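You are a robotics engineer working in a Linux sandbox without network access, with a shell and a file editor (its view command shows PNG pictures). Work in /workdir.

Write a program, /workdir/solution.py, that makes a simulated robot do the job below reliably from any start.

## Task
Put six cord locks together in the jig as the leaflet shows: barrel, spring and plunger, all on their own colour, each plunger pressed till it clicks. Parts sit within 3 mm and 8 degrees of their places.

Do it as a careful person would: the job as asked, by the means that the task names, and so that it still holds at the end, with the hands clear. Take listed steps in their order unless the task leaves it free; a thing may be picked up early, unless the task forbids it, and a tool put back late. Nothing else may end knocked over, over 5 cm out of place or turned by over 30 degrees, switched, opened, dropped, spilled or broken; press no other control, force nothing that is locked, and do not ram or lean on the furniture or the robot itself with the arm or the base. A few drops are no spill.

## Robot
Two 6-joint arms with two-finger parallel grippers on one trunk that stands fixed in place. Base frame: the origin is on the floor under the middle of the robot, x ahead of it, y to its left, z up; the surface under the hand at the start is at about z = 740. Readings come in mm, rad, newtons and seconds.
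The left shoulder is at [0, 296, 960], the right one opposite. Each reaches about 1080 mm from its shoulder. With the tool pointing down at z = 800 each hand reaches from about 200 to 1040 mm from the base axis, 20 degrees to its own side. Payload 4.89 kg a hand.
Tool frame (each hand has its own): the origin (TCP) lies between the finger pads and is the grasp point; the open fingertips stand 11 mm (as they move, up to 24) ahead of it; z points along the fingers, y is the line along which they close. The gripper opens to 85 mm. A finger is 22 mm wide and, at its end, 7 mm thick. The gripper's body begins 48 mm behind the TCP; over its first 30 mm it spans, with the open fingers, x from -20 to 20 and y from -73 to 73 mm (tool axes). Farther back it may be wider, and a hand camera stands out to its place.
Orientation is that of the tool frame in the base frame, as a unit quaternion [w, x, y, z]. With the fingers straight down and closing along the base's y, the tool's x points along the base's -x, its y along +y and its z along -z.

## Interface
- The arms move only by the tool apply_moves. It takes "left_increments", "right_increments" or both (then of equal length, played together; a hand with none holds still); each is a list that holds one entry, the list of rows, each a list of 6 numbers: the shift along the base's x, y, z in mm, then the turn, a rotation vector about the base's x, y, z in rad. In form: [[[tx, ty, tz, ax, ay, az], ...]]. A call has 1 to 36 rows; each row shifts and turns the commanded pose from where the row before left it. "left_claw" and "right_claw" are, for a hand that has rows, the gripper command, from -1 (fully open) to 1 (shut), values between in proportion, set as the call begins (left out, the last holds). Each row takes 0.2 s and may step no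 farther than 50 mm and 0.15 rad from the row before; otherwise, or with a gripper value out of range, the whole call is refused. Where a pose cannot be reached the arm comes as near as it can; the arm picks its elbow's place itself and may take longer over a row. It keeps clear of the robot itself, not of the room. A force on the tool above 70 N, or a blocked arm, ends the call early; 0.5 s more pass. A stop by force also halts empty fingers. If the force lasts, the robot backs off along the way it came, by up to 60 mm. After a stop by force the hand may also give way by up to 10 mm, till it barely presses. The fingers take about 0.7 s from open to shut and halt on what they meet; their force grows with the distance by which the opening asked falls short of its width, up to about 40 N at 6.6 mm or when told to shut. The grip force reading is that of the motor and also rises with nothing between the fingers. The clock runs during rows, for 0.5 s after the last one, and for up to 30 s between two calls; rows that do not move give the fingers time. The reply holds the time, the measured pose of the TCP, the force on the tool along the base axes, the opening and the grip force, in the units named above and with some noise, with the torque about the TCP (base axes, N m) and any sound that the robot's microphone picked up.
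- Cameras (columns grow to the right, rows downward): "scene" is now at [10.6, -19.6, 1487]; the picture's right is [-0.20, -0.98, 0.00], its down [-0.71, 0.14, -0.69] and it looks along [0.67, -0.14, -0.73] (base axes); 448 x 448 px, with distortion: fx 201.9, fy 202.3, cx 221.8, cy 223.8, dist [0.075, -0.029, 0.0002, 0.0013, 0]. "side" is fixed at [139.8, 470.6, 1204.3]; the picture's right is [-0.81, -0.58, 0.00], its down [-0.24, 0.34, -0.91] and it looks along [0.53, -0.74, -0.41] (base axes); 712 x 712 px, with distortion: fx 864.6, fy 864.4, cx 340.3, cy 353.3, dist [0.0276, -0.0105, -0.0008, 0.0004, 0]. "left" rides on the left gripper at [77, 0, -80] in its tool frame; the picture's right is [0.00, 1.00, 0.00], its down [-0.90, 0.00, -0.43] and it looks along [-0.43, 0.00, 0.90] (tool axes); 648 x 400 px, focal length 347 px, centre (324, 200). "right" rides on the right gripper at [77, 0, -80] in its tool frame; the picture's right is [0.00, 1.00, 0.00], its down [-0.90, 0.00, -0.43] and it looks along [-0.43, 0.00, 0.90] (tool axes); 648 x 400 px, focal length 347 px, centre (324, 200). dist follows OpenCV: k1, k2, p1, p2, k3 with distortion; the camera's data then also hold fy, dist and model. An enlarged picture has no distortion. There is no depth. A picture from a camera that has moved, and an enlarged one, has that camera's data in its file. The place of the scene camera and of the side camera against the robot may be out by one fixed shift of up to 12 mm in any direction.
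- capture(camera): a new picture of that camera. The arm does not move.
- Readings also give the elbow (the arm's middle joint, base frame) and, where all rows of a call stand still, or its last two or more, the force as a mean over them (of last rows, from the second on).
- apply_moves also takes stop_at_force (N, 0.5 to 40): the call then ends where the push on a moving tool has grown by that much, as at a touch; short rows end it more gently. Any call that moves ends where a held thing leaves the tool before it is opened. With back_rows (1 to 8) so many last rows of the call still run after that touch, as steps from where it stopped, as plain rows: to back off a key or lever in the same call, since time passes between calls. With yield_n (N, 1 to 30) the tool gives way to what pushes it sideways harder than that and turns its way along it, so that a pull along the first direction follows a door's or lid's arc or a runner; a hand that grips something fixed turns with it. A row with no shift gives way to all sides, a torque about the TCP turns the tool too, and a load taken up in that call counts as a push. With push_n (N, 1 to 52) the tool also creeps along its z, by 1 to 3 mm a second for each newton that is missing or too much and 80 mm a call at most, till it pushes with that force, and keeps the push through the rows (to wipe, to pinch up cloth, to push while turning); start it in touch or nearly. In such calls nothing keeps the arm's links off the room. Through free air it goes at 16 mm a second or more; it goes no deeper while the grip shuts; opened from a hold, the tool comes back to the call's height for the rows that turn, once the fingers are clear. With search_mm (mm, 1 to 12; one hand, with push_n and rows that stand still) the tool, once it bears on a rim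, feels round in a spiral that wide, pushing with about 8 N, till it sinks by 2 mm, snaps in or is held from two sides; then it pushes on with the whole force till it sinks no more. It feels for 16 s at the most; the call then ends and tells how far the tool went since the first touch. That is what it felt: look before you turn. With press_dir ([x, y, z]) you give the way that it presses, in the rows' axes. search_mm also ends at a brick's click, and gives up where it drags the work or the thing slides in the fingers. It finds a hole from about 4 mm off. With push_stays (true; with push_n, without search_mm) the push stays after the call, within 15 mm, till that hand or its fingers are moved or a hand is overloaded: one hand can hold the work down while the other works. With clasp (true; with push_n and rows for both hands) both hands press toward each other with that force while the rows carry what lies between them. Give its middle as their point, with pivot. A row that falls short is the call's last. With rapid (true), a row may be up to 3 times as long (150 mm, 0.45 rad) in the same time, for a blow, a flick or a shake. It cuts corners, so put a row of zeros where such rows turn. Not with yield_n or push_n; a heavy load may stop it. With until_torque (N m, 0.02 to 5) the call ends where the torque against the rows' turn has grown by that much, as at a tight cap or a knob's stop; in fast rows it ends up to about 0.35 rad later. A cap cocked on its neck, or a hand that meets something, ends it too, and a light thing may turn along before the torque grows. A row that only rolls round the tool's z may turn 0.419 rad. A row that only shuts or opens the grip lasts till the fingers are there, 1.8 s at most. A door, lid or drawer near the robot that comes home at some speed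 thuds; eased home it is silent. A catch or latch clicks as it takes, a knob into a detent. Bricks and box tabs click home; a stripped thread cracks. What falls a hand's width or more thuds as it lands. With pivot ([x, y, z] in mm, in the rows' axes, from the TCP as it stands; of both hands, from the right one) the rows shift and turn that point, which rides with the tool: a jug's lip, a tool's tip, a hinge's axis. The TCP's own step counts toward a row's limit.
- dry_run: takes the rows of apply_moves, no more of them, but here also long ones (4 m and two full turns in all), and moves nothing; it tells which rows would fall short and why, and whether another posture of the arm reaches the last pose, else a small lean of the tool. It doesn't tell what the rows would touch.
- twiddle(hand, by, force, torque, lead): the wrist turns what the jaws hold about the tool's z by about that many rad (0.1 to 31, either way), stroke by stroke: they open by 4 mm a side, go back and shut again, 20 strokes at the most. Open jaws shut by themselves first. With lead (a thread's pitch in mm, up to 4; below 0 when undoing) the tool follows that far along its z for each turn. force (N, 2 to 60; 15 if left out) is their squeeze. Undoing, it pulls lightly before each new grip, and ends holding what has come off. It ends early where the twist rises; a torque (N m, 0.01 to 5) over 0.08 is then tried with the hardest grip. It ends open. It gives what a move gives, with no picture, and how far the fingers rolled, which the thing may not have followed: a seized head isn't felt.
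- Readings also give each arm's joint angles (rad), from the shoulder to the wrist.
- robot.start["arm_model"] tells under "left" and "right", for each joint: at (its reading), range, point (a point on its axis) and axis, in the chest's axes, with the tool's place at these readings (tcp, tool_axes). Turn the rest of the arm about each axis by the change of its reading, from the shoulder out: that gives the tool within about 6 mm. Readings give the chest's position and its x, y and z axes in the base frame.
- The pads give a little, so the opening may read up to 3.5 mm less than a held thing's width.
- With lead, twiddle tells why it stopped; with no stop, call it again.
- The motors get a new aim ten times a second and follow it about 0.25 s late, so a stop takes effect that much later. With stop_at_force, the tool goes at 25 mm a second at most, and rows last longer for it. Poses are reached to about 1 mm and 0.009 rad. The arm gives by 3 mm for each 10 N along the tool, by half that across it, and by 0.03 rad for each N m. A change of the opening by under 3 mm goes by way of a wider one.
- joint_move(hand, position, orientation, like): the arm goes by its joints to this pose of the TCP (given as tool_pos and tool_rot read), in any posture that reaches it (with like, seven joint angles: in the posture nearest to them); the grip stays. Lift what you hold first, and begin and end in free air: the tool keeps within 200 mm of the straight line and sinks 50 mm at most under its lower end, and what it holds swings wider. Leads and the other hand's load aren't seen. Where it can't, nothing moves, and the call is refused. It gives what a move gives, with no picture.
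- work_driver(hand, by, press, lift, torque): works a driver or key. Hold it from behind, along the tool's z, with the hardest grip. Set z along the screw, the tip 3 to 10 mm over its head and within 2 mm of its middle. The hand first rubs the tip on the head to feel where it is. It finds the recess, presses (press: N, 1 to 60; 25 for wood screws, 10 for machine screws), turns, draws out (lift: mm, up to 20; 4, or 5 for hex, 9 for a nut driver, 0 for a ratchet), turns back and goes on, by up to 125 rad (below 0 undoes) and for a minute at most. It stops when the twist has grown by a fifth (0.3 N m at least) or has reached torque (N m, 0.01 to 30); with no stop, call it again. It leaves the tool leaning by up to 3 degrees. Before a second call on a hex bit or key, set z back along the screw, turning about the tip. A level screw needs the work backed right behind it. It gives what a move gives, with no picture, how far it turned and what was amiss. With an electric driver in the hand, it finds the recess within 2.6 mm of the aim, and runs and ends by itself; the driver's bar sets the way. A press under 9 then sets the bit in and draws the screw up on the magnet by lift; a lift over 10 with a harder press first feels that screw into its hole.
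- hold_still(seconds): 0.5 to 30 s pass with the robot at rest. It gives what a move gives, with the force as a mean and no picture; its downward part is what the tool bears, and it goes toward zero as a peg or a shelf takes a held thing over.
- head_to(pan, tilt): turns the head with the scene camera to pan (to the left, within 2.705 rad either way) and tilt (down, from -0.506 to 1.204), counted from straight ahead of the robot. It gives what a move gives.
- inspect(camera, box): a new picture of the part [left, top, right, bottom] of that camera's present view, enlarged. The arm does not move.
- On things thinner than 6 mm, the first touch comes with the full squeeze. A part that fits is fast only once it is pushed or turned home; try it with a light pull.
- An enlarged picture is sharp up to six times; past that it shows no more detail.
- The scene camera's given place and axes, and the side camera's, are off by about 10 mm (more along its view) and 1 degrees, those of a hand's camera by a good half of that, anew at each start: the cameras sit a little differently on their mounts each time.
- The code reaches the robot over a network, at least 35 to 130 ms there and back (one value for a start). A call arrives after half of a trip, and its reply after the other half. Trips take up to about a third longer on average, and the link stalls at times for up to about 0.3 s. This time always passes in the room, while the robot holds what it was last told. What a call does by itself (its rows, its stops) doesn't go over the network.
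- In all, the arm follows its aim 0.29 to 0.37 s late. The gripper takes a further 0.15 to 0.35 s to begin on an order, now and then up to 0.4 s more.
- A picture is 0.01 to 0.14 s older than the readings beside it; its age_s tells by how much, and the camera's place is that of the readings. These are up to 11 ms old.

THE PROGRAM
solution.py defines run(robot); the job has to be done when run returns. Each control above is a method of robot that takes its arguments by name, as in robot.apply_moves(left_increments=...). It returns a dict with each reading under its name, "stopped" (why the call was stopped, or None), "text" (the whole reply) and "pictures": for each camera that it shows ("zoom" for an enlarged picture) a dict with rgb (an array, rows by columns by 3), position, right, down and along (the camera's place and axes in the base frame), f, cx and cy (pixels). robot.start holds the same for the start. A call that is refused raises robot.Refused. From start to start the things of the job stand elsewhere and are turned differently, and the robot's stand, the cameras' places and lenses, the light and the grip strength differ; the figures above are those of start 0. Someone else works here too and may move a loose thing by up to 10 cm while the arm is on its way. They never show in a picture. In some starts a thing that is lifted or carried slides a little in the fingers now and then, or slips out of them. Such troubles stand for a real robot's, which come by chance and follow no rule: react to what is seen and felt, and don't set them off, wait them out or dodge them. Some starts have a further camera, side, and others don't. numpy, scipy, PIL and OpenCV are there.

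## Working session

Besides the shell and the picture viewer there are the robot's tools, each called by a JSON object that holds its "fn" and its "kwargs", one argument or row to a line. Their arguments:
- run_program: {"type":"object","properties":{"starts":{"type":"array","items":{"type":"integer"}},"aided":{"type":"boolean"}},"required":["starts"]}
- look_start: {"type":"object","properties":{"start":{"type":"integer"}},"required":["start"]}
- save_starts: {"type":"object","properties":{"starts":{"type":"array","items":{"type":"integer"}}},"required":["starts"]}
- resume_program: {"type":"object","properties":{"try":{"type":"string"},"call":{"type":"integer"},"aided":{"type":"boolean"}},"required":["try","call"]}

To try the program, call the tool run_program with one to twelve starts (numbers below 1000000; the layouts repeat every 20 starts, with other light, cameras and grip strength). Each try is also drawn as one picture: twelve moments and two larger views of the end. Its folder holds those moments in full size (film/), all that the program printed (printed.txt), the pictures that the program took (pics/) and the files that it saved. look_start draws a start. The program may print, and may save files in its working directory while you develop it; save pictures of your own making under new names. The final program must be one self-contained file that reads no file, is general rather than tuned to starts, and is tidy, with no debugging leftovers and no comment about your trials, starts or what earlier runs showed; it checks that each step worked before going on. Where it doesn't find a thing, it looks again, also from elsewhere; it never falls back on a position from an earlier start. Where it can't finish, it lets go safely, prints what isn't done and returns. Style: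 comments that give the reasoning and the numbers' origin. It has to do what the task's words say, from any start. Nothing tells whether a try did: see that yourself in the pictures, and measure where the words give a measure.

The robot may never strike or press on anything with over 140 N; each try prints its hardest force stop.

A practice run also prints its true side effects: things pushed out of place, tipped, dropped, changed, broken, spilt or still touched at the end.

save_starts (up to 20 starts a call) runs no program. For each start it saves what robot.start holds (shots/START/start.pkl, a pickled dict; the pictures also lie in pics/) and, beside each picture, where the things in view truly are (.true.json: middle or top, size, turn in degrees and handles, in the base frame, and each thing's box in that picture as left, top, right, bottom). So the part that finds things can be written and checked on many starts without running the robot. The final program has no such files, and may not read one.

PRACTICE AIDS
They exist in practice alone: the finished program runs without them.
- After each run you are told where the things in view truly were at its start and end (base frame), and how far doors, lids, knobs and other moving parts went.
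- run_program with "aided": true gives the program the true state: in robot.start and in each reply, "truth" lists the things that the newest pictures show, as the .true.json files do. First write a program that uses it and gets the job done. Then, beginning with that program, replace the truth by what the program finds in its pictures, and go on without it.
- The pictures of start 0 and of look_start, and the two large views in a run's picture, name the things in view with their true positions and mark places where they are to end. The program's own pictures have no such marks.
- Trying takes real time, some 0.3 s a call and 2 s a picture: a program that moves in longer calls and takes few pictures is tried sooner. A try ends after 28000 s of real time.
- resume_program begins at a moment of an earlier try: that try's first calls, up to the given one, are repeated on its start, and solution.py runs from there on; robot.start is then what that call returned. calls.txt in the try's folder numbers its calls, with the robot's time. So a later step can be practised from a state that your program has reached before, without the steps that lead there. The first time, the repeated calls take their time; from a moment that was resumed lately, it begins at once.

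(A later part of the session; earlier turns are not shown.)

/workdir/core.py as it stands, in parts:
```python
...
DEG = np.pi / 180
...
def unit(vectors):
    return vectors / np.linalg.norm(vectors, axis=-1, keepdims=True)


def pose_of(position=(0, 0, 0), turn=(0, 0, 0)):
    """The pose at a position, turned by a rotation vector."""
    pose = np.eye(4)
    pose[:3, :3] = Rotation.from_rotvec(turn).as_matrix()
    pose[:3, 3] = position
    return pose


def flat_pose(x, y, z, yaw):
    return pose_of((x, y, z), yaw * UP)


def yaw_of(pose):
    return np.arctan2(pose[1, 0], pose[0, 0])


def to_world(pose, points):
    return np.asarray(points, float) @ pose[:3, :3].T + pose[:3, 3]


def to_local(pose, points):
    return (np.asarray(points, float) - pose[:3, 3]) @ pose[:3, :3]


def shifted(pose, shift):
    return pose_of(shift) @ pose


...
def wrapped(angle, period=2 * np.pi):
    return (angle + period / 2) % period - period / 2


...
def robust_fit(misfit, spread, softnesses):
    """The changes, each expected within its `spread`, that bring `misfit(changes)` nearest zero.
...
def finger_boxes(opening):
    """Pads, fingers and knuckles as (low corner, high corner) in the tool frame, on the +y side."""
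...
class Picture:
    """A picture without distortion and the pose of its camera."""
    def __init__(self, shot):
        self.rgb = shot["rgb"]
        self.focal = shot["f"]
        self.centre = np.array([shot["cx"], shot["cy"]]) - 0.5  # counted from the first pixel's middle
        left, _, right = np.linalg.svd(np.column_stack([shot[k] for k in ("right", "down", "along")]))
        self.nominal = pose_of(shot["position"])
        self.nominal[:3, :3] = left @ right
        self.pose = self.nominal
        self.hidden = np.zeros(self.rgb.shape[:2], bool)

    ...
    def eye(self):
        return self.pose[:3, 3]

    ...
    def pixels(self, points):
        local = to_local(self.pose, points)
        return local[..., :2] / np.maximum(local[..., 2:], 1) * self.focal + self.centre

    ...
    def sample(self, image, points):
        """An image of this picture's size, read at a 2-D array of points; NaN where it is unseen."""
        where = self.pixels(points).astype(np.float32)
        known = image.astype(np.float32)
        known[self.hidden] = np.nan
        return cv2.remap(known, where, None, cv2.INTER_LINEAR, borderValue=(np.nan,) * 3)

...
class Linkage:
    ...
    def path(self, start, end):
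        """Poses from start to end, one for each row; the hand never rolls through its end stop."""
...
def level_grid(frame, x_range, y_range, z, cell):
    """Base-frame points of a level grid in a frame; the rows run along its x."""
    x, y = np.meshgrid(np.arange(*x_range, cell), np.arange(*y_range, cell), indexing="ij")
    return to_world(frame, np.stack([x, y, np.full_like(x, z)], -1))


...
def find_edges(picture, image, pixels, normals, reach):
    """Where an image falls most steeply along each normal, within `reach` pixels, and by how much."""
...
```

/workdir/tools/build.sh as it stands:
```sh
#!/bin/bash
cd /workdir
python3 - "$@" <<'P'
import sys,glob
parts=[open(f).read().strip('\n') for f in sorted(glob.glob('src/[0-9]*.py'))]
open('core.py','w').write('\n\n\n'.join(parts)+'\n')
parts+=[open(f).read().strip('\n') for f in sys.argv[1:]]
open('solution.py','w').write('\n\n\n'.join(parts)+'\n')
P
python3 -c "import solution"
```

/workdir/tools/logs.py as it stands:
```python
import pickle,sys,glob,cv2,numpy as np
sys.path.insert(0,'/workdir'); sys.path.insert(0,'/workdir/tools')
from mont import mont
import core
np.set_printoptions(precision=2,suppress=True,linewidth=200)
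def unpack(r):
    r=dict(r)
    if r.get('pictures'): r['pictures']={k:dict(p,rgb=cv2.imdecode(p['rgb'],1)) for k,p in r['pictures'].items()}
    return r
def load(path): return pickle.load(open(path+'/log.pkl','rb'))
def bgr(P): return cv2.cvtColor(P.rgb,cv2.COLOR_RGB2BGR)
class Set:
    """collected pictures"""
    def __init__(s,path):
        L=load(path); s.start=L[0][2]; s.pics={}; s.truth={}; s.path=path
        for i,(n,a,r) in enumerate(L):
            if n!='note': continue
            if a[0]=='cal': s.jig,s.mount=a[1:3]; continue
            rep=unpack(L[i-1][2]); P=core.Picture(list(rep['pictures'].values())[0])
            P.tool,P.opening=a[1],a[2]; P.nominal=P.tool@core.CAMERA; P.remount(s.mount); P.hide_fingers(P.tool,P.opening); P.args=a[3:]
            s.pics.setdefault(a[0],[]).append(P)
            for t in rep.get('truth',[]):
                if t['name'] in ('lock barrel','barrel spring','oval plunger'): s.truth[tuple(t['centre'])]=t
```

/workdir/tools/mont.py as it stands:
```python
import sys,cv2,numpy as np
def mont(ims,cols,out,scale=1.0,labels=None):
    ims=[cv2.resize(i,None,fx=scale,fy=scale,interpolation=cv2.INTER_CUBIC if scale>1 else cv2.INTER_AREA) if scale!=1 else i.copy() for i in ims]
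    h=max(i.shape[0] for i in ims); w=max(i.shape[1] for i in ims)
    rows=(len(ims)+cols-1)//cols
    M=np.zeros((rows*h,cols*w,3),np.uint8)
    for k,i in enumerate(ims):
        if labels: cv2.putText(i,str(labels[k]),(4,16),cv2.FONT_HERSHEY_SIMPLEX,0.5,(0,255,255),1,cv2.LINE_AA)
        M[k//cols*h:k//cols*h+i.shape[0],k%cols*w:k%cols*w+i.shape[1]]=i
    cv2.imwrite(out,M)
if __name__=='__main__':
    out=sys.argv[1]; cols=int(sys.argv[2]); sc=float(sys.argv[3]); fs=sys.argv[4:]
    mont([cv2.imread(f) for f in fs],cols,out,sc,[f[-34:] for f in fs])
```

View /workdir/tmp/m.png

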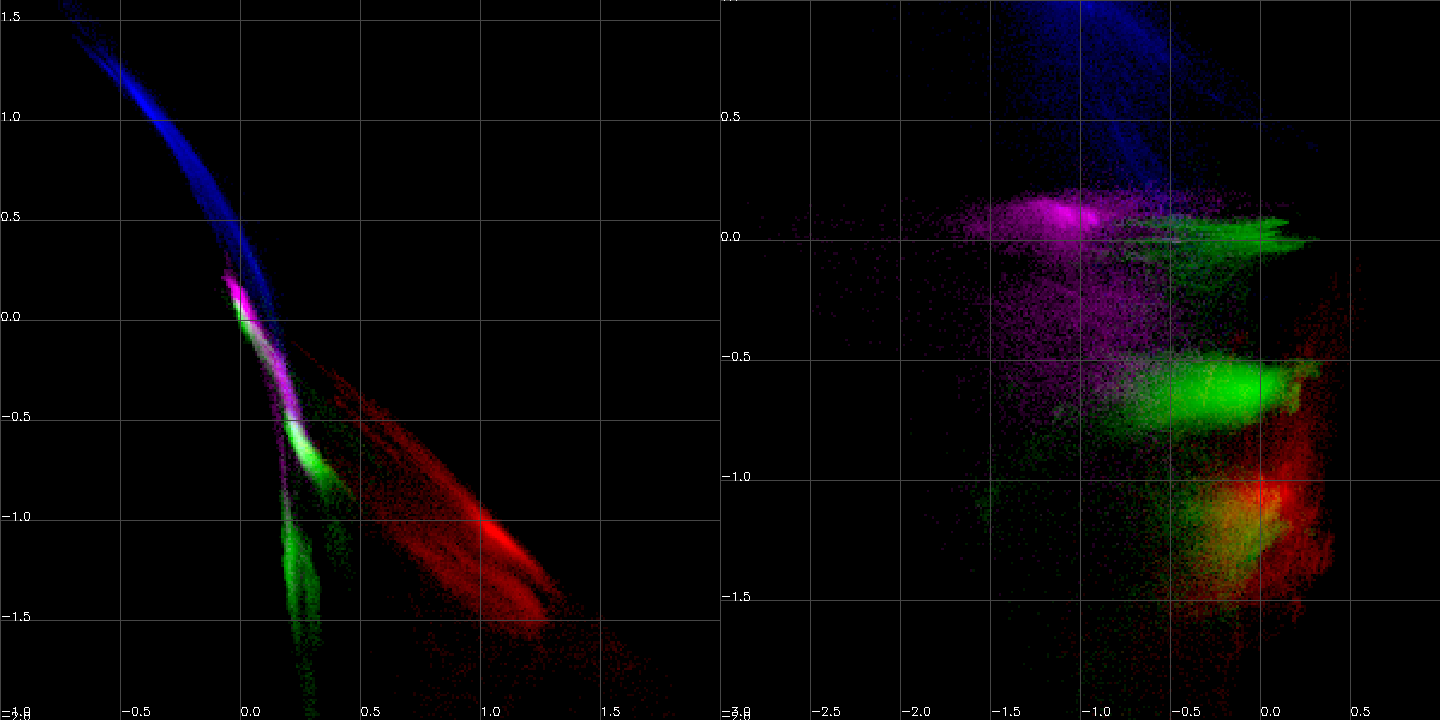

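```bash
cd /workdir; cat > src/40_parts.py <<'P'
# ------------------------------------------------------------------------- the parts and their poses

def oval(length, width, z):
    """Points round a level oval with flat sides; it is a circle if length and width are equal."""
    angles = (np.arange(32) + 0.5) * np.pi / 16
    x = np.cos(angles) * width / 2 + np.sign(np.cos(angles)) * (length - width) / 2
    return np.c_[x, np.sin(angles) * width / 2, np.full(32, z)]


class Shape:
    """Oval slabs (length, width, bottom, top, chamfer) about a part's middle; z is up in the lock."""

    def __init__(self, name, *slabs):
        self.name, self.slabs = name, slabs
        self.length, self.width, _, self.top, _ = slabs[-1]
        self.hulls = [np.vstack([oval(length - 2 * inset, width - 2 * inset, z) for inset, z in (
            (chamfer, bottom), (0, bottom + chamfer), (0, top - chamfer), (chamfer, top))])
            for length, width, bottom, top, chamfer in slabs]
        self.points = np.vstack(self.hulls)


BARREL = Shape("barrel", (28, 20, -18, 18, 1.0))
SPRING = Shape("spring", (9.4, 9.4, -10, 10, 0.3))
PLUNGER = Shape("plunger", (21, 13, -14, 8, 1.0), (25, 17, 6, 14, 1.0))
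COLOURS = ("red", "blue", "black")


@dataclass(eq=False)
class Part:
    shape: Shape
    colour: str
    pose: np.ndarray

    def __str__(self):
        return f"{self.colour} {self.shape.name}"

    @property
    def middle(self):
        return self.pose[:3, 3]

    @property
    def foot(self):
        return to_world(self.pose, self.shape.points)[:, 2].min()

    @property
    def tilt(self):
        return np.arccos(np.clip(self.pose[2, 2], -1, 1))

    def at(self, pose):
        return Part(self.shape, self.colour, pose)

    def distance(self, points):
        """How far points lie outside the part."""
        x, y, z = np.moveaxis(to_local(self.pose, points), -1, 0)
        return np.min([slab_distance(np.hypot(np.maximum(abs(x) - (length - width) / 2, 0), y) - width / 2,
                                     np.maximum(z - top, bottom - z))
                       for length, width, bottom, top, _ in self.shape.slabs], 0)

    def outline(self, picture):
        """Points of the part, in its own frame, that form its outline; the outline's normals."""
        seen = [picture.pixels(to_world(self.pose, hull)).astype(np.float32) for hull in self.shape.hulls]
        corners = [cv2.convexHull(pixels, returnPoints=False)[:, 0] for pixels in seen]
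        polygons = [pixels[order] for pixels, order in zip(seen, corners)]
        points, normals = [], []
        for hull, order, polygon in zip(self.shape.hulls, corners, polygons):
            sides = np.roll(polygon, -1, 0) - polygon
            run = np.r_[0, np.cumsum(np.linalg.norm(sides, axis=1))]
            for place in np.interp(np.linspace(0, run[-1], 72, endpoint=False), run, np.arange(len(run))):
                k, t = int(place), place % 1
                pixel = (polygon[k] + t * sides[k]).tolist()
                if all(other is polygon or cv2.pointPolygonTest(other, pixel, False) < 0 for other in polygons):
                    points.append((1 - t) * hull[order[k]] + t * hull[order[(k + 1) % len(order)]])
                    normals.append(sides[k, ::-1] * (1, -1))
        return np.array(points), unit(np.array(normals))


def slab_distance(beside, above):
    """The distance to a prism, from the distances beyond its side and beyond its end."""
    return np.hypot(np.maximum(beside, 0), np.maximum(above, 0)) + np.minimum(np.maximum(beside, above), 0)


def disc(diameter):
    return cv2.getStructuringElement(cv2.MORPH_ELLIPSE, (2 * int(diameter / 2) + 1,) * 2)


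def likeness(picture, colour, scale):
    """From 0 to 1, how much each pixel looks like a part of this colour, at `scale` pixels a mm.

    Each ramp runs from the most that wood, trays and shadows show to the least that a part shows.
    """
    rgb = cv2.GaussianBlur(picture.rgb * picture.balance, (0, 0), 0.8).astype(np.float32) + 6
    rgb /= np.median(rgb.max(2)[~picture.hidden])
    red, green, blue = np.log(rgb).transpose(2, 0, 1)
    if colour == "red":
        return np.interp(red - green, (0.4, 0.8), (0, 1))
    if colour == "blue":
        return np.interp(blue - red, (0.1, 0.5), (0, 1))
    if colour == "black":
        return np.interp(-np.log(rgb.max(2)), (0.4, 1.0), (0, 1))
    # A spring's wire, 1 mm thick, shows as thin lines; closing fills the gaps between its turns.
    thin = disc(max(1.8 * scale, 3))
    lines = np.maximum(cv2.morphologyEx(rgb[..., 2], cv2.MORPH_TOPHAT, thin),
                       cv2.morphologyEx(rgb[..., 0], cv2.MORPH_BLACKHAT, thin))
    filled = cv2.morphologyEx(np.interp(lines, (0.06, 0.2), (0, 1)), cv2.MORPH_CLOSE, disc(5 * scale))
    return cv2.morphologyEx(filled, cv2.MORPH_OPEN, disc(3.5 * scale))


def fit_outline(part, views, spread, reaches, axes=np.eye(3)):
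    """Move a part till its outline lies on the edges in some (picture, likeness) views.

    `spread` is how far it may be off along and about the axes, `reaches` how far to look for the
    edges in each round. Also gives the share of the unhidden outline that then lies on an edge.
    """
    def moved(changes):
        return pose_of(part.middle + axes @ changes[:3], axes @ changes[3:]) @ shifted(part.pose, -part.middle)

    def misfit(changes):
        pose = moved(changes)
        return np.concatenate([np.sum((picture.pixels(to_world(pose, points)) - found) * normals, 1) / scale
                               for picture, scale, points, found, normals in sightings])

    for reach in reaches:
        sightings, visible = [], 0
        for picture, image in views:
            points, normals = part.outline(picture)
            scale = picture.scale(part.middle)
            found, fall = find_edges(picture, image, picture.pixels(to_world(part.pose, points)),
                                     normals, reach * scale)
            visible += np.isfinite(picture.sample(image, to_world(part.pose, points)[None])).sum()
            sightings.append((picture, scale, points[fall > 0.15], found[fall > 0.15], normals[fall > 0.15]))
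        changes = robust_fit(misfit, np.array(spread), [reach / 2, reach / 4])
        agreeing = np.sum(abs(misfit(changes)) < 0.6)
        part = part.at(moved(changes))
    return part, agreeing / max(visible, 30)


def opening_shows(barrel, pictures):
    """How well the bore and the cord's holes, 11 mm from the open end, show where they should."""
    marks = [((0, 0, 18), (12.3, 0, 18), (0, 0, 1))] + [((0, y, 7), (0, y, -7), (0, y / 10, 0)) for y in (-10, 10)]
    total = 0.0
    for picture, (hole, solid, normal) in product(pictures, marks):
        if unit(to_local(barrel.pose, picture.eye) - hole) @ normal > 0.3:
            patch = np.array(list(product((-1, 0, 1), repeat=3))) * (1 - np.abs(normal))
            spots = to_world(barrel.pose, [hole + 2.5 * patch, solid + 0.5 * patch])
            inside, beside = np.log(picture.sample(picture.rgb.max(2), spots) + 6)
            total += np.nan_to_num(np.mean(abs(inside - np.median(beside))) - 0.15)
    return total


def recognise(pictures, colour, spot):
    """The part of this colour whose middle is near a spot, standing, lying or upside down."""
    views = [(picture, likeness(picture, colour, picture.scale(spot))) for picture in pictures]
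    trials = []
    for shape in (SPRING,) if colour == "steel" else (BARREL, PLUNGER):
        for tilt in (0, 90, 180) if shape is PLUNGER else (0, 90):
            # Only a lying plunger looks different when it is turned by half a turn.
            for yaw in range(0, 360 if shape is PLUNGER and tilt == 90 else 180, 45):
                pose = flat_pose(*spot, yaw * DEG) @ pose_of(turn=(tilt * DEG, 0, 0))
                rocking = 10 * DEG if tilt == 90 else 0.1 * DEG
                part, share = fit_outline(Part(shape, colour, pose), views,
                                          (5, 5, 5, rocking, rocking, 25 * DEG), (8, 5, 3, 1.5, 1.2))
                trials.append((share, part))
    share, part = max(trials, key=lambda trial: trial[0])
    if part.shape is BARREL:
        part = max(part, part.at(part.pose @ pose_of(turn=(np.pi, 0, 0))), key=lambda p: opening_shows(p, pictures))
    return part, share
P
sed -i 's/        self.hidden = np.zeros(self.rgb.shape\[:2\], bool)/&\n        self.balance = np.ones(3)/' src/20_hand.py
python3 - <<'P'
s=open('tools/logs.py').read()
s+='''        P=s.pics['over'][1]
        plate=np.median(P.sample(P.rgb,core.to_world(s.jig,np.array([(u,v,16) for u in(-45,-12,12,45) for v in(-72,-26,26,72)],float))[None])[0],0)
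        for L in s.pics.values():
            for P in L: P.balance=plate.mean()/plate
def draw(P,part,im=None,col=(0,255,0)):
    im=bgr(P) if im is None else im
    for p in P.pixels(core.to_world(part.pose,part.outline(P)[0])): cv2.circle(im,tuple(int(round(v)) for v in p),1,col,-1)
    return im
'''
open('tools/logs.py','w').write(s)
P
tools/build.sh; cat > tmp/fit1.py <<'P'
import sys,time; sys.path.insert(0,'tools')
from logs import *
from core import *
from multiprocessing import Pool
cv2.setNumThreads(1)
def work(path):
    S=Set(path); by={}; out=[]; rng=np.random.default_rng(0)
    for Q in S.pics['close']: by.setdefault(tuple(Q.args[0]),[]).append(Q)
    for c,Ps in by.items():
        t=S.truth[c]
        if len(Ps)<2: continue
        if t['name']=='barrel spring': col='steel'
        else: col=max(COLOURS,key=lambda k:np.nanmean(Ps[0].sample(likeness(Ps[0],k,5),(np.array(c)+rng.normal(0,4,(200,3)))[None])))
        t0=time.time(); spot=np.array([c[0],c[1],750 if col=='steel' else 756])+rng.normal(0,2,3)*(1,1,0)
        p,sh=recognise(Ps,col,spot)
        dy=wrapped(yaw_of(p.pose)-t['yaw']*DEG,np.pi)/DEG if col!='steel' else 0
        bad=p.shape.name not in t['name'] or np.linalg.norm(p.middle-c)>1.3 or abs(dy)>2.5 or abs(p.tilt/DEG-t['tilt'])>5 or sh<0.7
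        out.append((path[-2:],str(p),p.middle-c,dy,p.tilt/DEG,sh,time.time()-t0,bad,[np.hstack([draw(P,p)[:,124:524],cv2.cvtColor((likeness(P,col,P.scale(c))*255).astype(np.uint8),8)[:,124:524]]) for P in Ps] if bad else []))
    return out
R=sum(Pool(2).map(work,sorted(glob.glob('runs/00[78]_*'))),[])
for k in sorted({r[1] for r in R}):
    A=[r for r in R if r[1]==k]; E=np.array([np.r_[r[2],r[3],r[5],r[6]] for r in A]); print(k,len(A),'med',np.median(E,0),'sd',E.std(0),'min share',E[:,4].min().round(2))
ims=[];lab=[]
for r in R:
    if r[7]: print(r[:2],r[2],np.round(r[3:6],2)); ims+=r[8]; lab+=[r[0]+r[1]]*2
if ims: mont(ims[:32],4,'tmp/m.png',0.5,lab)
P
time python3 tmp/fit1.py
```

```text
black barrel 18 med [-0.04 -0.16 -0.15 -0.    0.83  1.6 ] sd [0.37 0.24 0.52 1.07 0.08 0.15] min share 0.58
black plunger 10 med [ 0.13 -0.01 -0.41  0.29  0.86  1.5 ] sd [0.34 0.24 0.3  1.47 0.09 0.24] min share 0.61
blue barrel 18 med [-0.14  0.14  0.49  0.4   0.92  1.51] sd [0.37 0.29 0.43 1.12 0.1  0.16] min share 0.65
blue plunger 9 med [-0.02 -0.03 -0.25 -0.34  0.9   1.53] sd [0.41 0.47 0.31 1.31 0.07 0.11] min share 0.72
red barrel 18 med [0.03 0.13 0.37 0.22 0.98 1.47] sd [0.32 0.31 0.48 0.87 0.08 0.13] min share 0.75
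red plunger 19 med [-0.04 -0.1   0.16  0.15  0.99  1.49] sd [0.31 0.36 0.47 0.56 0.07 0.16] min share 0.77
steel spring 57 med [-0.05  0.16  0.28  0.    0.61  0.78] sd [1.22 0.51 1.93 0.   0.14 0.09] min share 0.44
('29', 'steel spring') [0.15 0.14 0.31] [ 0.   96.39  0.77]
('29', 'steel spring') [-0.   -0.72 -0.93] [ 0.   91.22  0.61]
('29', 'steel spring') [ 2.22 -0.31 -2.74] [0.   0.04 0.5 ]
('29', 'steel spring') [-3.02 -0.51  4.82] [0.   0.07 0.5 ]
('31', 'steel spring') [ 0.11 -0.21  0.67] [0.   0.06 0.62]
('31', 'steel spring') [ 0.98  0.1  -1.38] [0.   0.07 0.59]
('31', 'steel spring') [ 1.14  0.7  -1.79] [0.   0.05 0.5 ]
('20', 'black plunger') [ 0.39 -0.22 -0.14] [3.61 0.1  0.61]
('20', 'steel spring') [-2.27  0.18  4.01] [0.   0.05 0.49]
('20', 'steel spring') [ 2.27  1.52 -2.77] [0.   0.09 0.5 ]
('20', 'red plunger') [-0.9   0.47  1.04] [0.04 0.26 0.77]
('20', 'steel spring') [ 0.25  1.14 -0.51] [0.   0.05 0.47]
('20', 'blue barrel') [0.4  0.07 0.61] [3.05 0.45 0.68]
('20', 'steel spring') [-0.51  1.06  0.66] [0.   0.04 0.58]
('20', 'steel spring') [-0.96  0.81  1.95] [0.   0.09 0.62]
('20', 'black barrel') [ 0.07 -0.17  0.01] [1.59 0.35 0.69]
('20', 'blue barrel') [-0.38  0.42  0.9 ] [4.07 0.45 0.65]
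('20', 'black barrel') [-0.1   0.39 -0.18] [0.81 0.22 0.58]
('23', 'steel spring') [0.44 0.81 0.35] [0.   0.07 0.56]
('23', 'steel spring') [-1.43  0.8   2.45] [0.   0.05 0.54]
('23', 'steel spring') [-0.28  0.52 -0.28] [0.   0.05 0.64]
('23', 'steel spring') [-1.63  0.04  3.31] [0.   0.1  0.59]
('23', 'steel spring') [-0.01  0.63  0.35] [0.   0.15 0.54]
('25', 'blue plunger') [-0.97 -0.71 -0.85] [-2.45  0.13  0.94]
('25', 'steel spring') [-0.31  0.56  0.65] [0.   0.07 0.54]
('25', 'steel spring') [-1.04  0.28 -0.05] [0.   0.07 0.61]
('25', 'steel spring') [ 0.5  -0.44 -1.17] [0.   0.02 0.6 ]
('25', 'steel spring') [-0.69  0.24  0.35] [0.   0.12 0.61]
('25', 'steel spring') [ 2.44  0.02 -4.09] [  0.   119.57   0.49]
('25', 'steel spring') [-0.68  0.4   0.69] [0.   0.05 0.51]
('28', 'steel spring') [-2.14  1.62  6.21] [  0.   120.92   0.44]
('28', 'steel spring') [-0.62  0.78  0.7 ] [0.   0.03 0.51]
('28', 'steel spring') [ 0.35  0.59 -0.01] [0.   0.04 0.67]
('28', 'steel spring') [ 0.49  0.83 -0.96] [ 0.   95.01  0.88]
('28', 'steel spring') [-0.47 -0.3   0.38] [0.   0.07 0.67]
('30', 'steel spring') [-2.19 -0.34  2.63] [0.   0.04 0.5 ]
('30', 'red barrel') [-0.21  0.44  1.23] [-0.22  0.33  1.  ]
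('30', 'steel spring') [ 0.33  0.16 -0.11] [0.   0.02 0.57]
('30', 'steel spring') [-0.6  -0.28  0.73] [0.   0.08 0.69]
('30', 'steel spring') [-0.22  0.71  0.15] [0.   0.05 0.64]
('33', 'blue plunger') [-0.11 -0.03 -0.25] [-2.84  0.23  0.89]
('33', 'steel spring') [ 0.43 -0.26 -0.62] [0.   0.03 0.55]
('33', 'steel spring') [ 5.3   0.06 -6.61] [  0.   112.56   0.49]
('33', 'steel spring') [ 0.73 -0.37 -1.5 ] [ 0.   95.5   0.72]
('33', 'steel spring') [ 0.62  0.14 -0.59] [0.   0.05 0.6 ]
('33', 'steel spring') [ 0.01  0.32 -0.58] [0.   0.04 0.53]
('34', 'steel spring') [ 0.25 -0.46 -0.24] [0.   0.1  0.61]
('34', 'steel spring') [ 0.54  0.29 -1.8 ] [0.   0.01 0.6 ]
('34', 'steel spring') [ 1.29  0.3  -2.6 ] [0.   0.12 0.54]
('34', 'steel spring') [ 0.06  0.06 -0.4 ] [0.   0.05 0.56]
('35', 'steel spring') [-0.1  -0.58  0.89] [0.   0.03 0.6 ]
('35', 'steel spring') [-0.53  0.07  1.54] [0.   0.07 0.63]
('35', 'steel spring') [-0.13 -0.44 -0.29] [0.   0.06 0.65]
real	2m12.001s
user	3m39.188s
sys	0m1.362s
```

View /workdir/tmp/m.png

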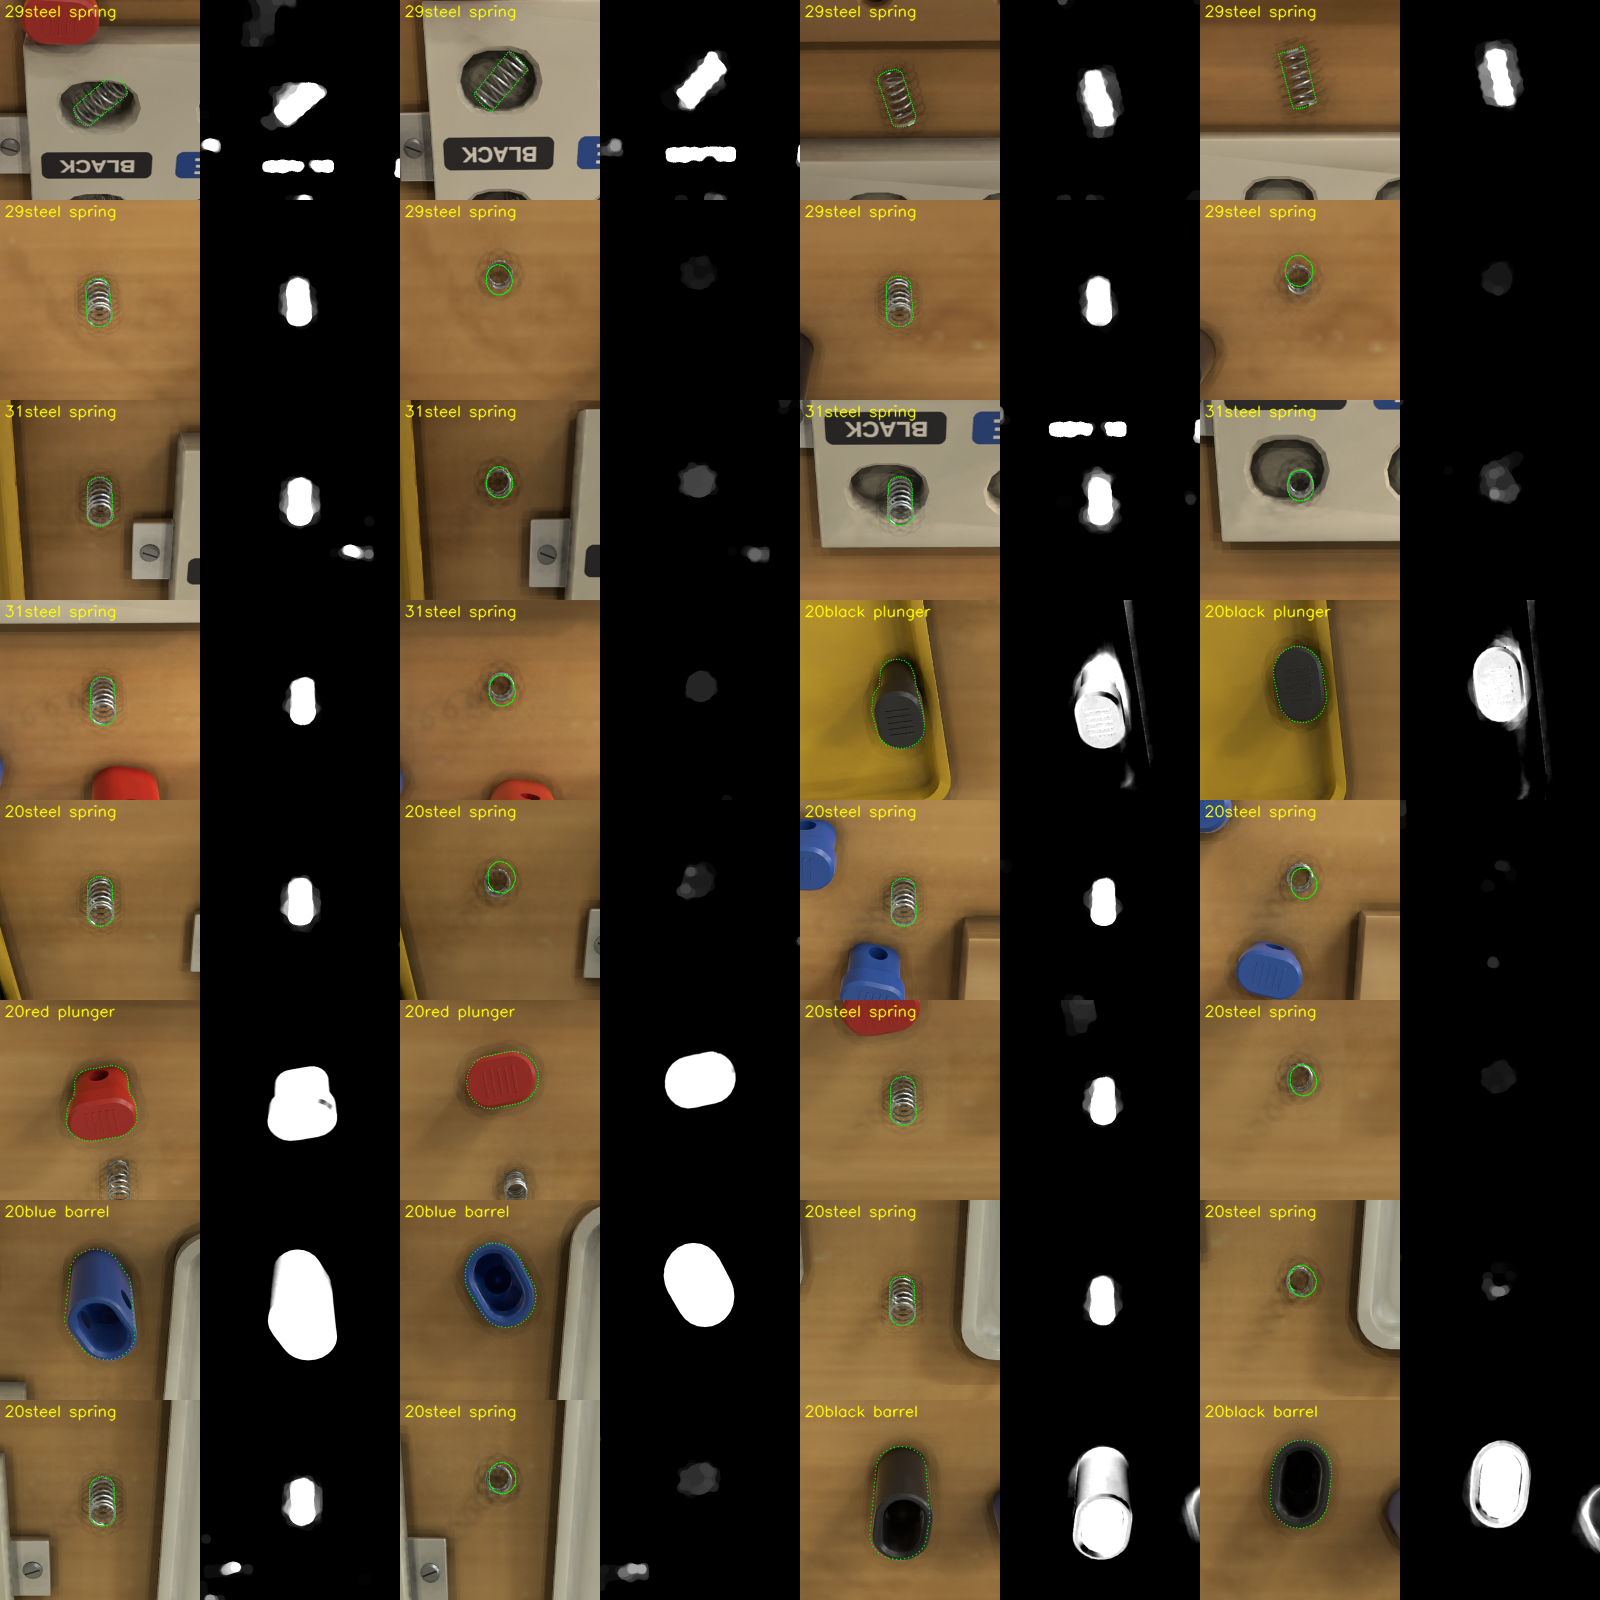

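```bash
cd /workdir; cat > tmp/fit2.py <<'P'
import sys,time; sys.path.insert(0,'tools')
from logs import *
from core import *
from scipy.optimize import least_squares
cv2.setNumThreads(1)
items={'barrel':[],'plunger':[],'spring':[]}
for path in sorted(glob.glob('runs/00[78]_*')):
    S=Set(path); by={}; rng=np.random.default_rng(0)
    if path[-2:] in('20','28','34'): continue
    for Q in S.pics['close']: by.setdefault(tuple(Q.args[0]),[]).append(Q)
    for c,Ps in by.items():
        t=S.truth[c]
        if len(Ps)<2 or t['tilt']: continue
        if t['name']=='barrel spring': col='steel'; sh=SPRING; Ps=Ps[:1]
        else: col=max(COLOURS,key=lambda k:np.nanmean(Ps[0].sample(likeness(Ps[0],k,5),(np.array(c)+rng.normal(0,4,(200,3)))[None]))); sh=BARREL if 'lock' in t['name'] else PLUNGER
        if col=='black': continue
        V=[(P,likeness(P,col,P.scale(c))) for P in Ps]
        p,s=fit_outline(Part(sh,col,flat_pose(*c,t['yaw']*DEG)),V,(2,2,.01,1e-4,1e-4,.1),(2,1.5,1.2))
        for P,im in V:
            pts,n=p.outline(P); px=P.pixels(to_world(p.pose,pts)); f,fall=find_edges(P,im,px,n,1.5*P.scale(c))
            r=np.sum((f-px)*n,1)/P.scale(c); items[sh.name].append(np.c_[pts,r][fall>.15])
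for k,v in items.items():
    A=np.vstack(v); print(k)
    zs=np.r_[-19,-17.5,-16.5,-13.5,-12.5,-9.5,0,5.9,6.5,7.5,9.5,12.5,13.5,16.5,17.5,19]
    for a,b in zip(zs,zs[1:]):
        m=(A[:,2]>=a)&(A[:,2]<b)
        if m.sum()>30:
            e=m&(abs(A[:,0])>abs(A[:,1])*1.7); s=m&(abs(A[:,0])<abs(A[:,1])*.7)
            print('  z',a,b,m.sum(),'all %.2f'%np.median(A[m,3]),'ends %.2f'%np.median(A[e,3]) if e.any() else '','sides %.2f'%np.median(A[s,3]) if s.any() else '')
P
python3 tmp/fit2.py; grep -E "^grip" runs/005_start0/printed.txt | sed 's/.* w /w /' | cut -c1-30
```

```text
barrel
  z -17.5 -16.5 675 all -0.09 ends -0.12 sides -0.02
  z -16.5 -13.5 55 all -0.21 ends -0.22 sides -0.30
  z -12.5 -9.5 53 all -0.20 ends -0.24 sides -0.06
  z -9.5 0.0 159 all -0.22 ends -0.27 sides -0.16
  z 0.0 5.9 111 all -0.22 ends -0.24 sides -0.14
  z 7.5 9.5 41 all -0.20 ends -0.20 sides -0.08
  z 9.5 12.5 51 all -0.26 ends -0.35 sides -0.08
  z 13.5 16.5 50 all -0.13 ends -0.17 sides -0.03
  z 16.5 17.5 2181 all 0.04 ends 0.02 sides 0.07
plunger
  z -13.5 -12.5 583 all -0.14 ends -0.14 sides -0.11
  z -12.5 -9.5 61 all -0.12 ends -0.14 
  z -9.5 0.0 161 all -0.11 ends -0.14 
  z 6.5 7.5 437 all -0.08 ends -0.04 sides -0.10
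  z 7.5 9.5 66 all -0.29 ends -0.33 sides -0.32
  z 9.5 12.5 79 all -0.20 ends -0.23 sides -0.27
  z 12.5 13.5 1662 all -0.06 ends -0.10 sides -0.01
spring
  z -12.5 -9.5 689 all 0.04 ends 0.00 sides 0.06
  z -9.5 0.0 524 all -0.07 ends -0.15 sides -0.05
  z 0.0 5.9 325 all -0.13 ends -0.18 sides -0.10
  z 5.9 6.5 39 all -0.13 ends -0.09 sides -0.17
  z 6.5 7.5 65 all -0.06 ends -0.03 sides -0.05
  z 7.5 9.5 88 all -0.00 ends 0.02 sides -0.02
  z 9.5 12.5 816 all 0.00 ends 0.00 sides -0.00
w 85.5 g 0.0  []
w 61.1 g 0.1  []
w 43.3 g 0.0  []
w 30.6 g 0.0  []
w 20.4 g 0.0  []
w 10.4 g 0.0  []
w 0.0 g 29.6  []
w 36.9 g 0.0  []
w 19.9 g 39.6  []
w 30.7 g 0.1  []
w 23.0 g 0.1  []
w 9.4 g 28.7  []
w 15.8 g 0.0  []
w 33.9 g 0.1  []
w 16.8 g 39.6  []
w 28.5 g 0.0  []
```

```bash
cd /workdir; cat > tmp/handm.py <<'P'
import sys; sys.path.insert(0,'tools')
from logs import *
from core import *
ims=[]
for s,cam,side in ((0,'side','right'),(3,'side','right'),(0,'scene','left'),(2,'side','left'),(4,'side','left'),(7,'side','right'),(11,'side','left'),(12,'side','right')):
    st=pickle.load(open(f'shots/{s}/start.pkl','rb'))
    if cam not in st['pictures']: continue
    P=Picture(st['pictures'][cam]); w,x,y,z=st[side+'_tool_rot']; T=pose_of(st[side+'_tool_pos'],Rotation.from_quat([x,y,z,w]).as_rotvec())
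    c=P.pixels(to_world(T,[20,0,-70])); k=P.scale(T[:3,3]); h=150*k
    M=np.array([[200/h,0,200-c[0]*200/h],[0,200/h,200-c[1]*200/h]]); im=cv2.warpAffine(bgr(P),M,(400,400),flags=cv2.INTER_CUBIC); im=(255*(im/255.)**.55).astype(np.uint8)
    boxes=finger_boxes(85)+[((20,0,-112),(100,25,-68))]
    for (lo,hi),sd in product(boxes,(-1,1)):
        C=np.array(list(product(*zip(lo,hi))))*(1,sd,1); px=P.pixels(to_world(T,C))@M[:,:2].T+M[:,2]
        for i in range(8):
            for b in(1,2,4):
                if not i&b: cv2.line(im,tuple(px[i].astype(int)),tuple(px[i|b].astype(int)),(0,255,0),1)
    ims.append(im)
mont(ims,4,'tmp/m.png')
P
python3 tmp/handm.py
```

```text
(no output)
```

View /workdir/tmp/m.png

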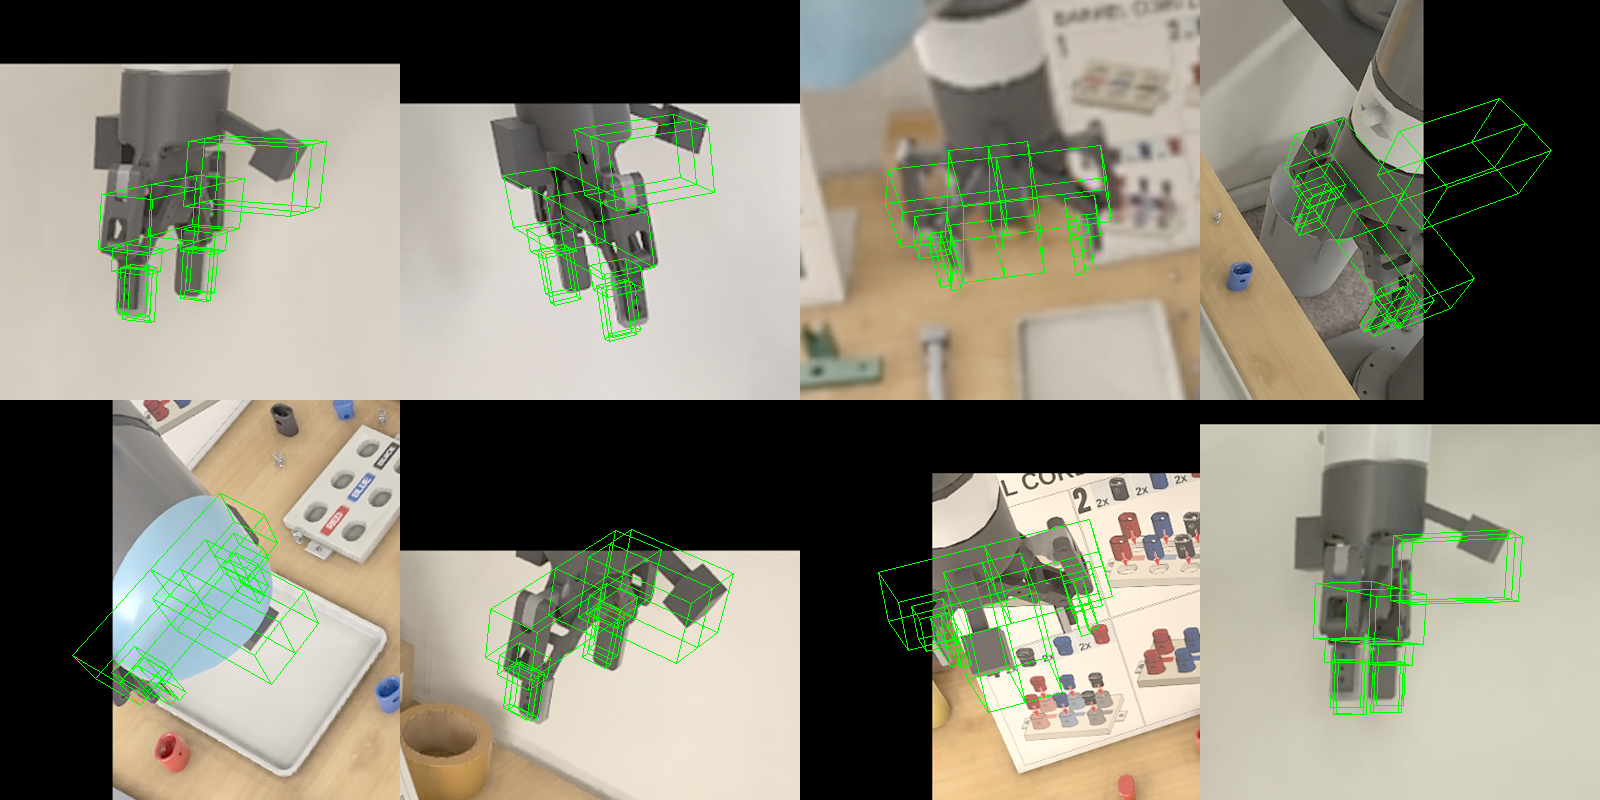

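```bash
cd /workdir; cat > tmp/sv1.py <<'P'
import sys,time; sys.path.insert(0,'tools')
from logs import *
from core import *
import warnings; warnings.simplefilter('ignore')
ims=[]
for path in ['runs/007_start29','runs/008_start34','runs/008_start30']:
    S=Set(path); Ps=S.pics['survey']; F=flat_pose(*S.jig[:3,3],0)
    def mos(f,z): G=level_grid(F,(-300,240),(-440,440),z,2.); return np.array([P.sample(f(P),G) for P in Ps])
    def wire(P):
        rgb=cv2.GaussianBlur(P.rgb*P.balance,(0,0),0.6).astype(np.float32)+6; rgb/=np.median(rgb.max(2)[~P.hidden])
        lines=np.maximum(cv2.morphologyEx(rgb[...,2],cv2.MORPH_TOPHAT,disc(5)),cv2.morphologyEx(rgb[...,0],cv2.MORPH_BLACKHAT,disc(5)))
        f=cv2.morphologyEx(np.interp(lines,(0.04,0.16),(0,1)),cv2.MORPH_CLOSE,disc(7)); return cv2.morphologyEx(f,cv2.MORPH_OPEN,disc(7))
    def grey(P):
        rgb=cv2.GaussianBlur(P.rgb*P.balance,(0,0),1.5).astype(np.float32)+6; g=np.log(rgb[...,2]/rgb[...,0])
        return np.interp(cv2.morphologyEx(g,cv2.MORPH_TOPHAT,disc(23)),(.08,.3),(0,1))
    A=np.nanmedian(mos(lambda P:P.rgb,8),0)[...,::-1]
    B=np.dstack([np.nanmean(mos(lambda P:likeness(P,c,1.2),8),0) for c in('blue','black','red')])*255
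    C=np.dstack([np.nanmean(mos(f,8),0) for f in(wire,wire,grey)])*255
    C=np.nan_to_num(C).astype(np.uint8).copy()
    for t in S.truth.values():
        if 'spring' in t['name']: u,v,_=to_local(F,t['centre']); cv2.circle(C,(int((v+440)/2),int((u+300)/2)),9,(0,255,0))
    ims+=[np.nan_to_num(x).astype(np.uint8) for x in(A,B,C)]
mont(ims,3,'tmp/m.png',1.4)
P
python3 tmp/sv1.py
```

```text
(no output)
```

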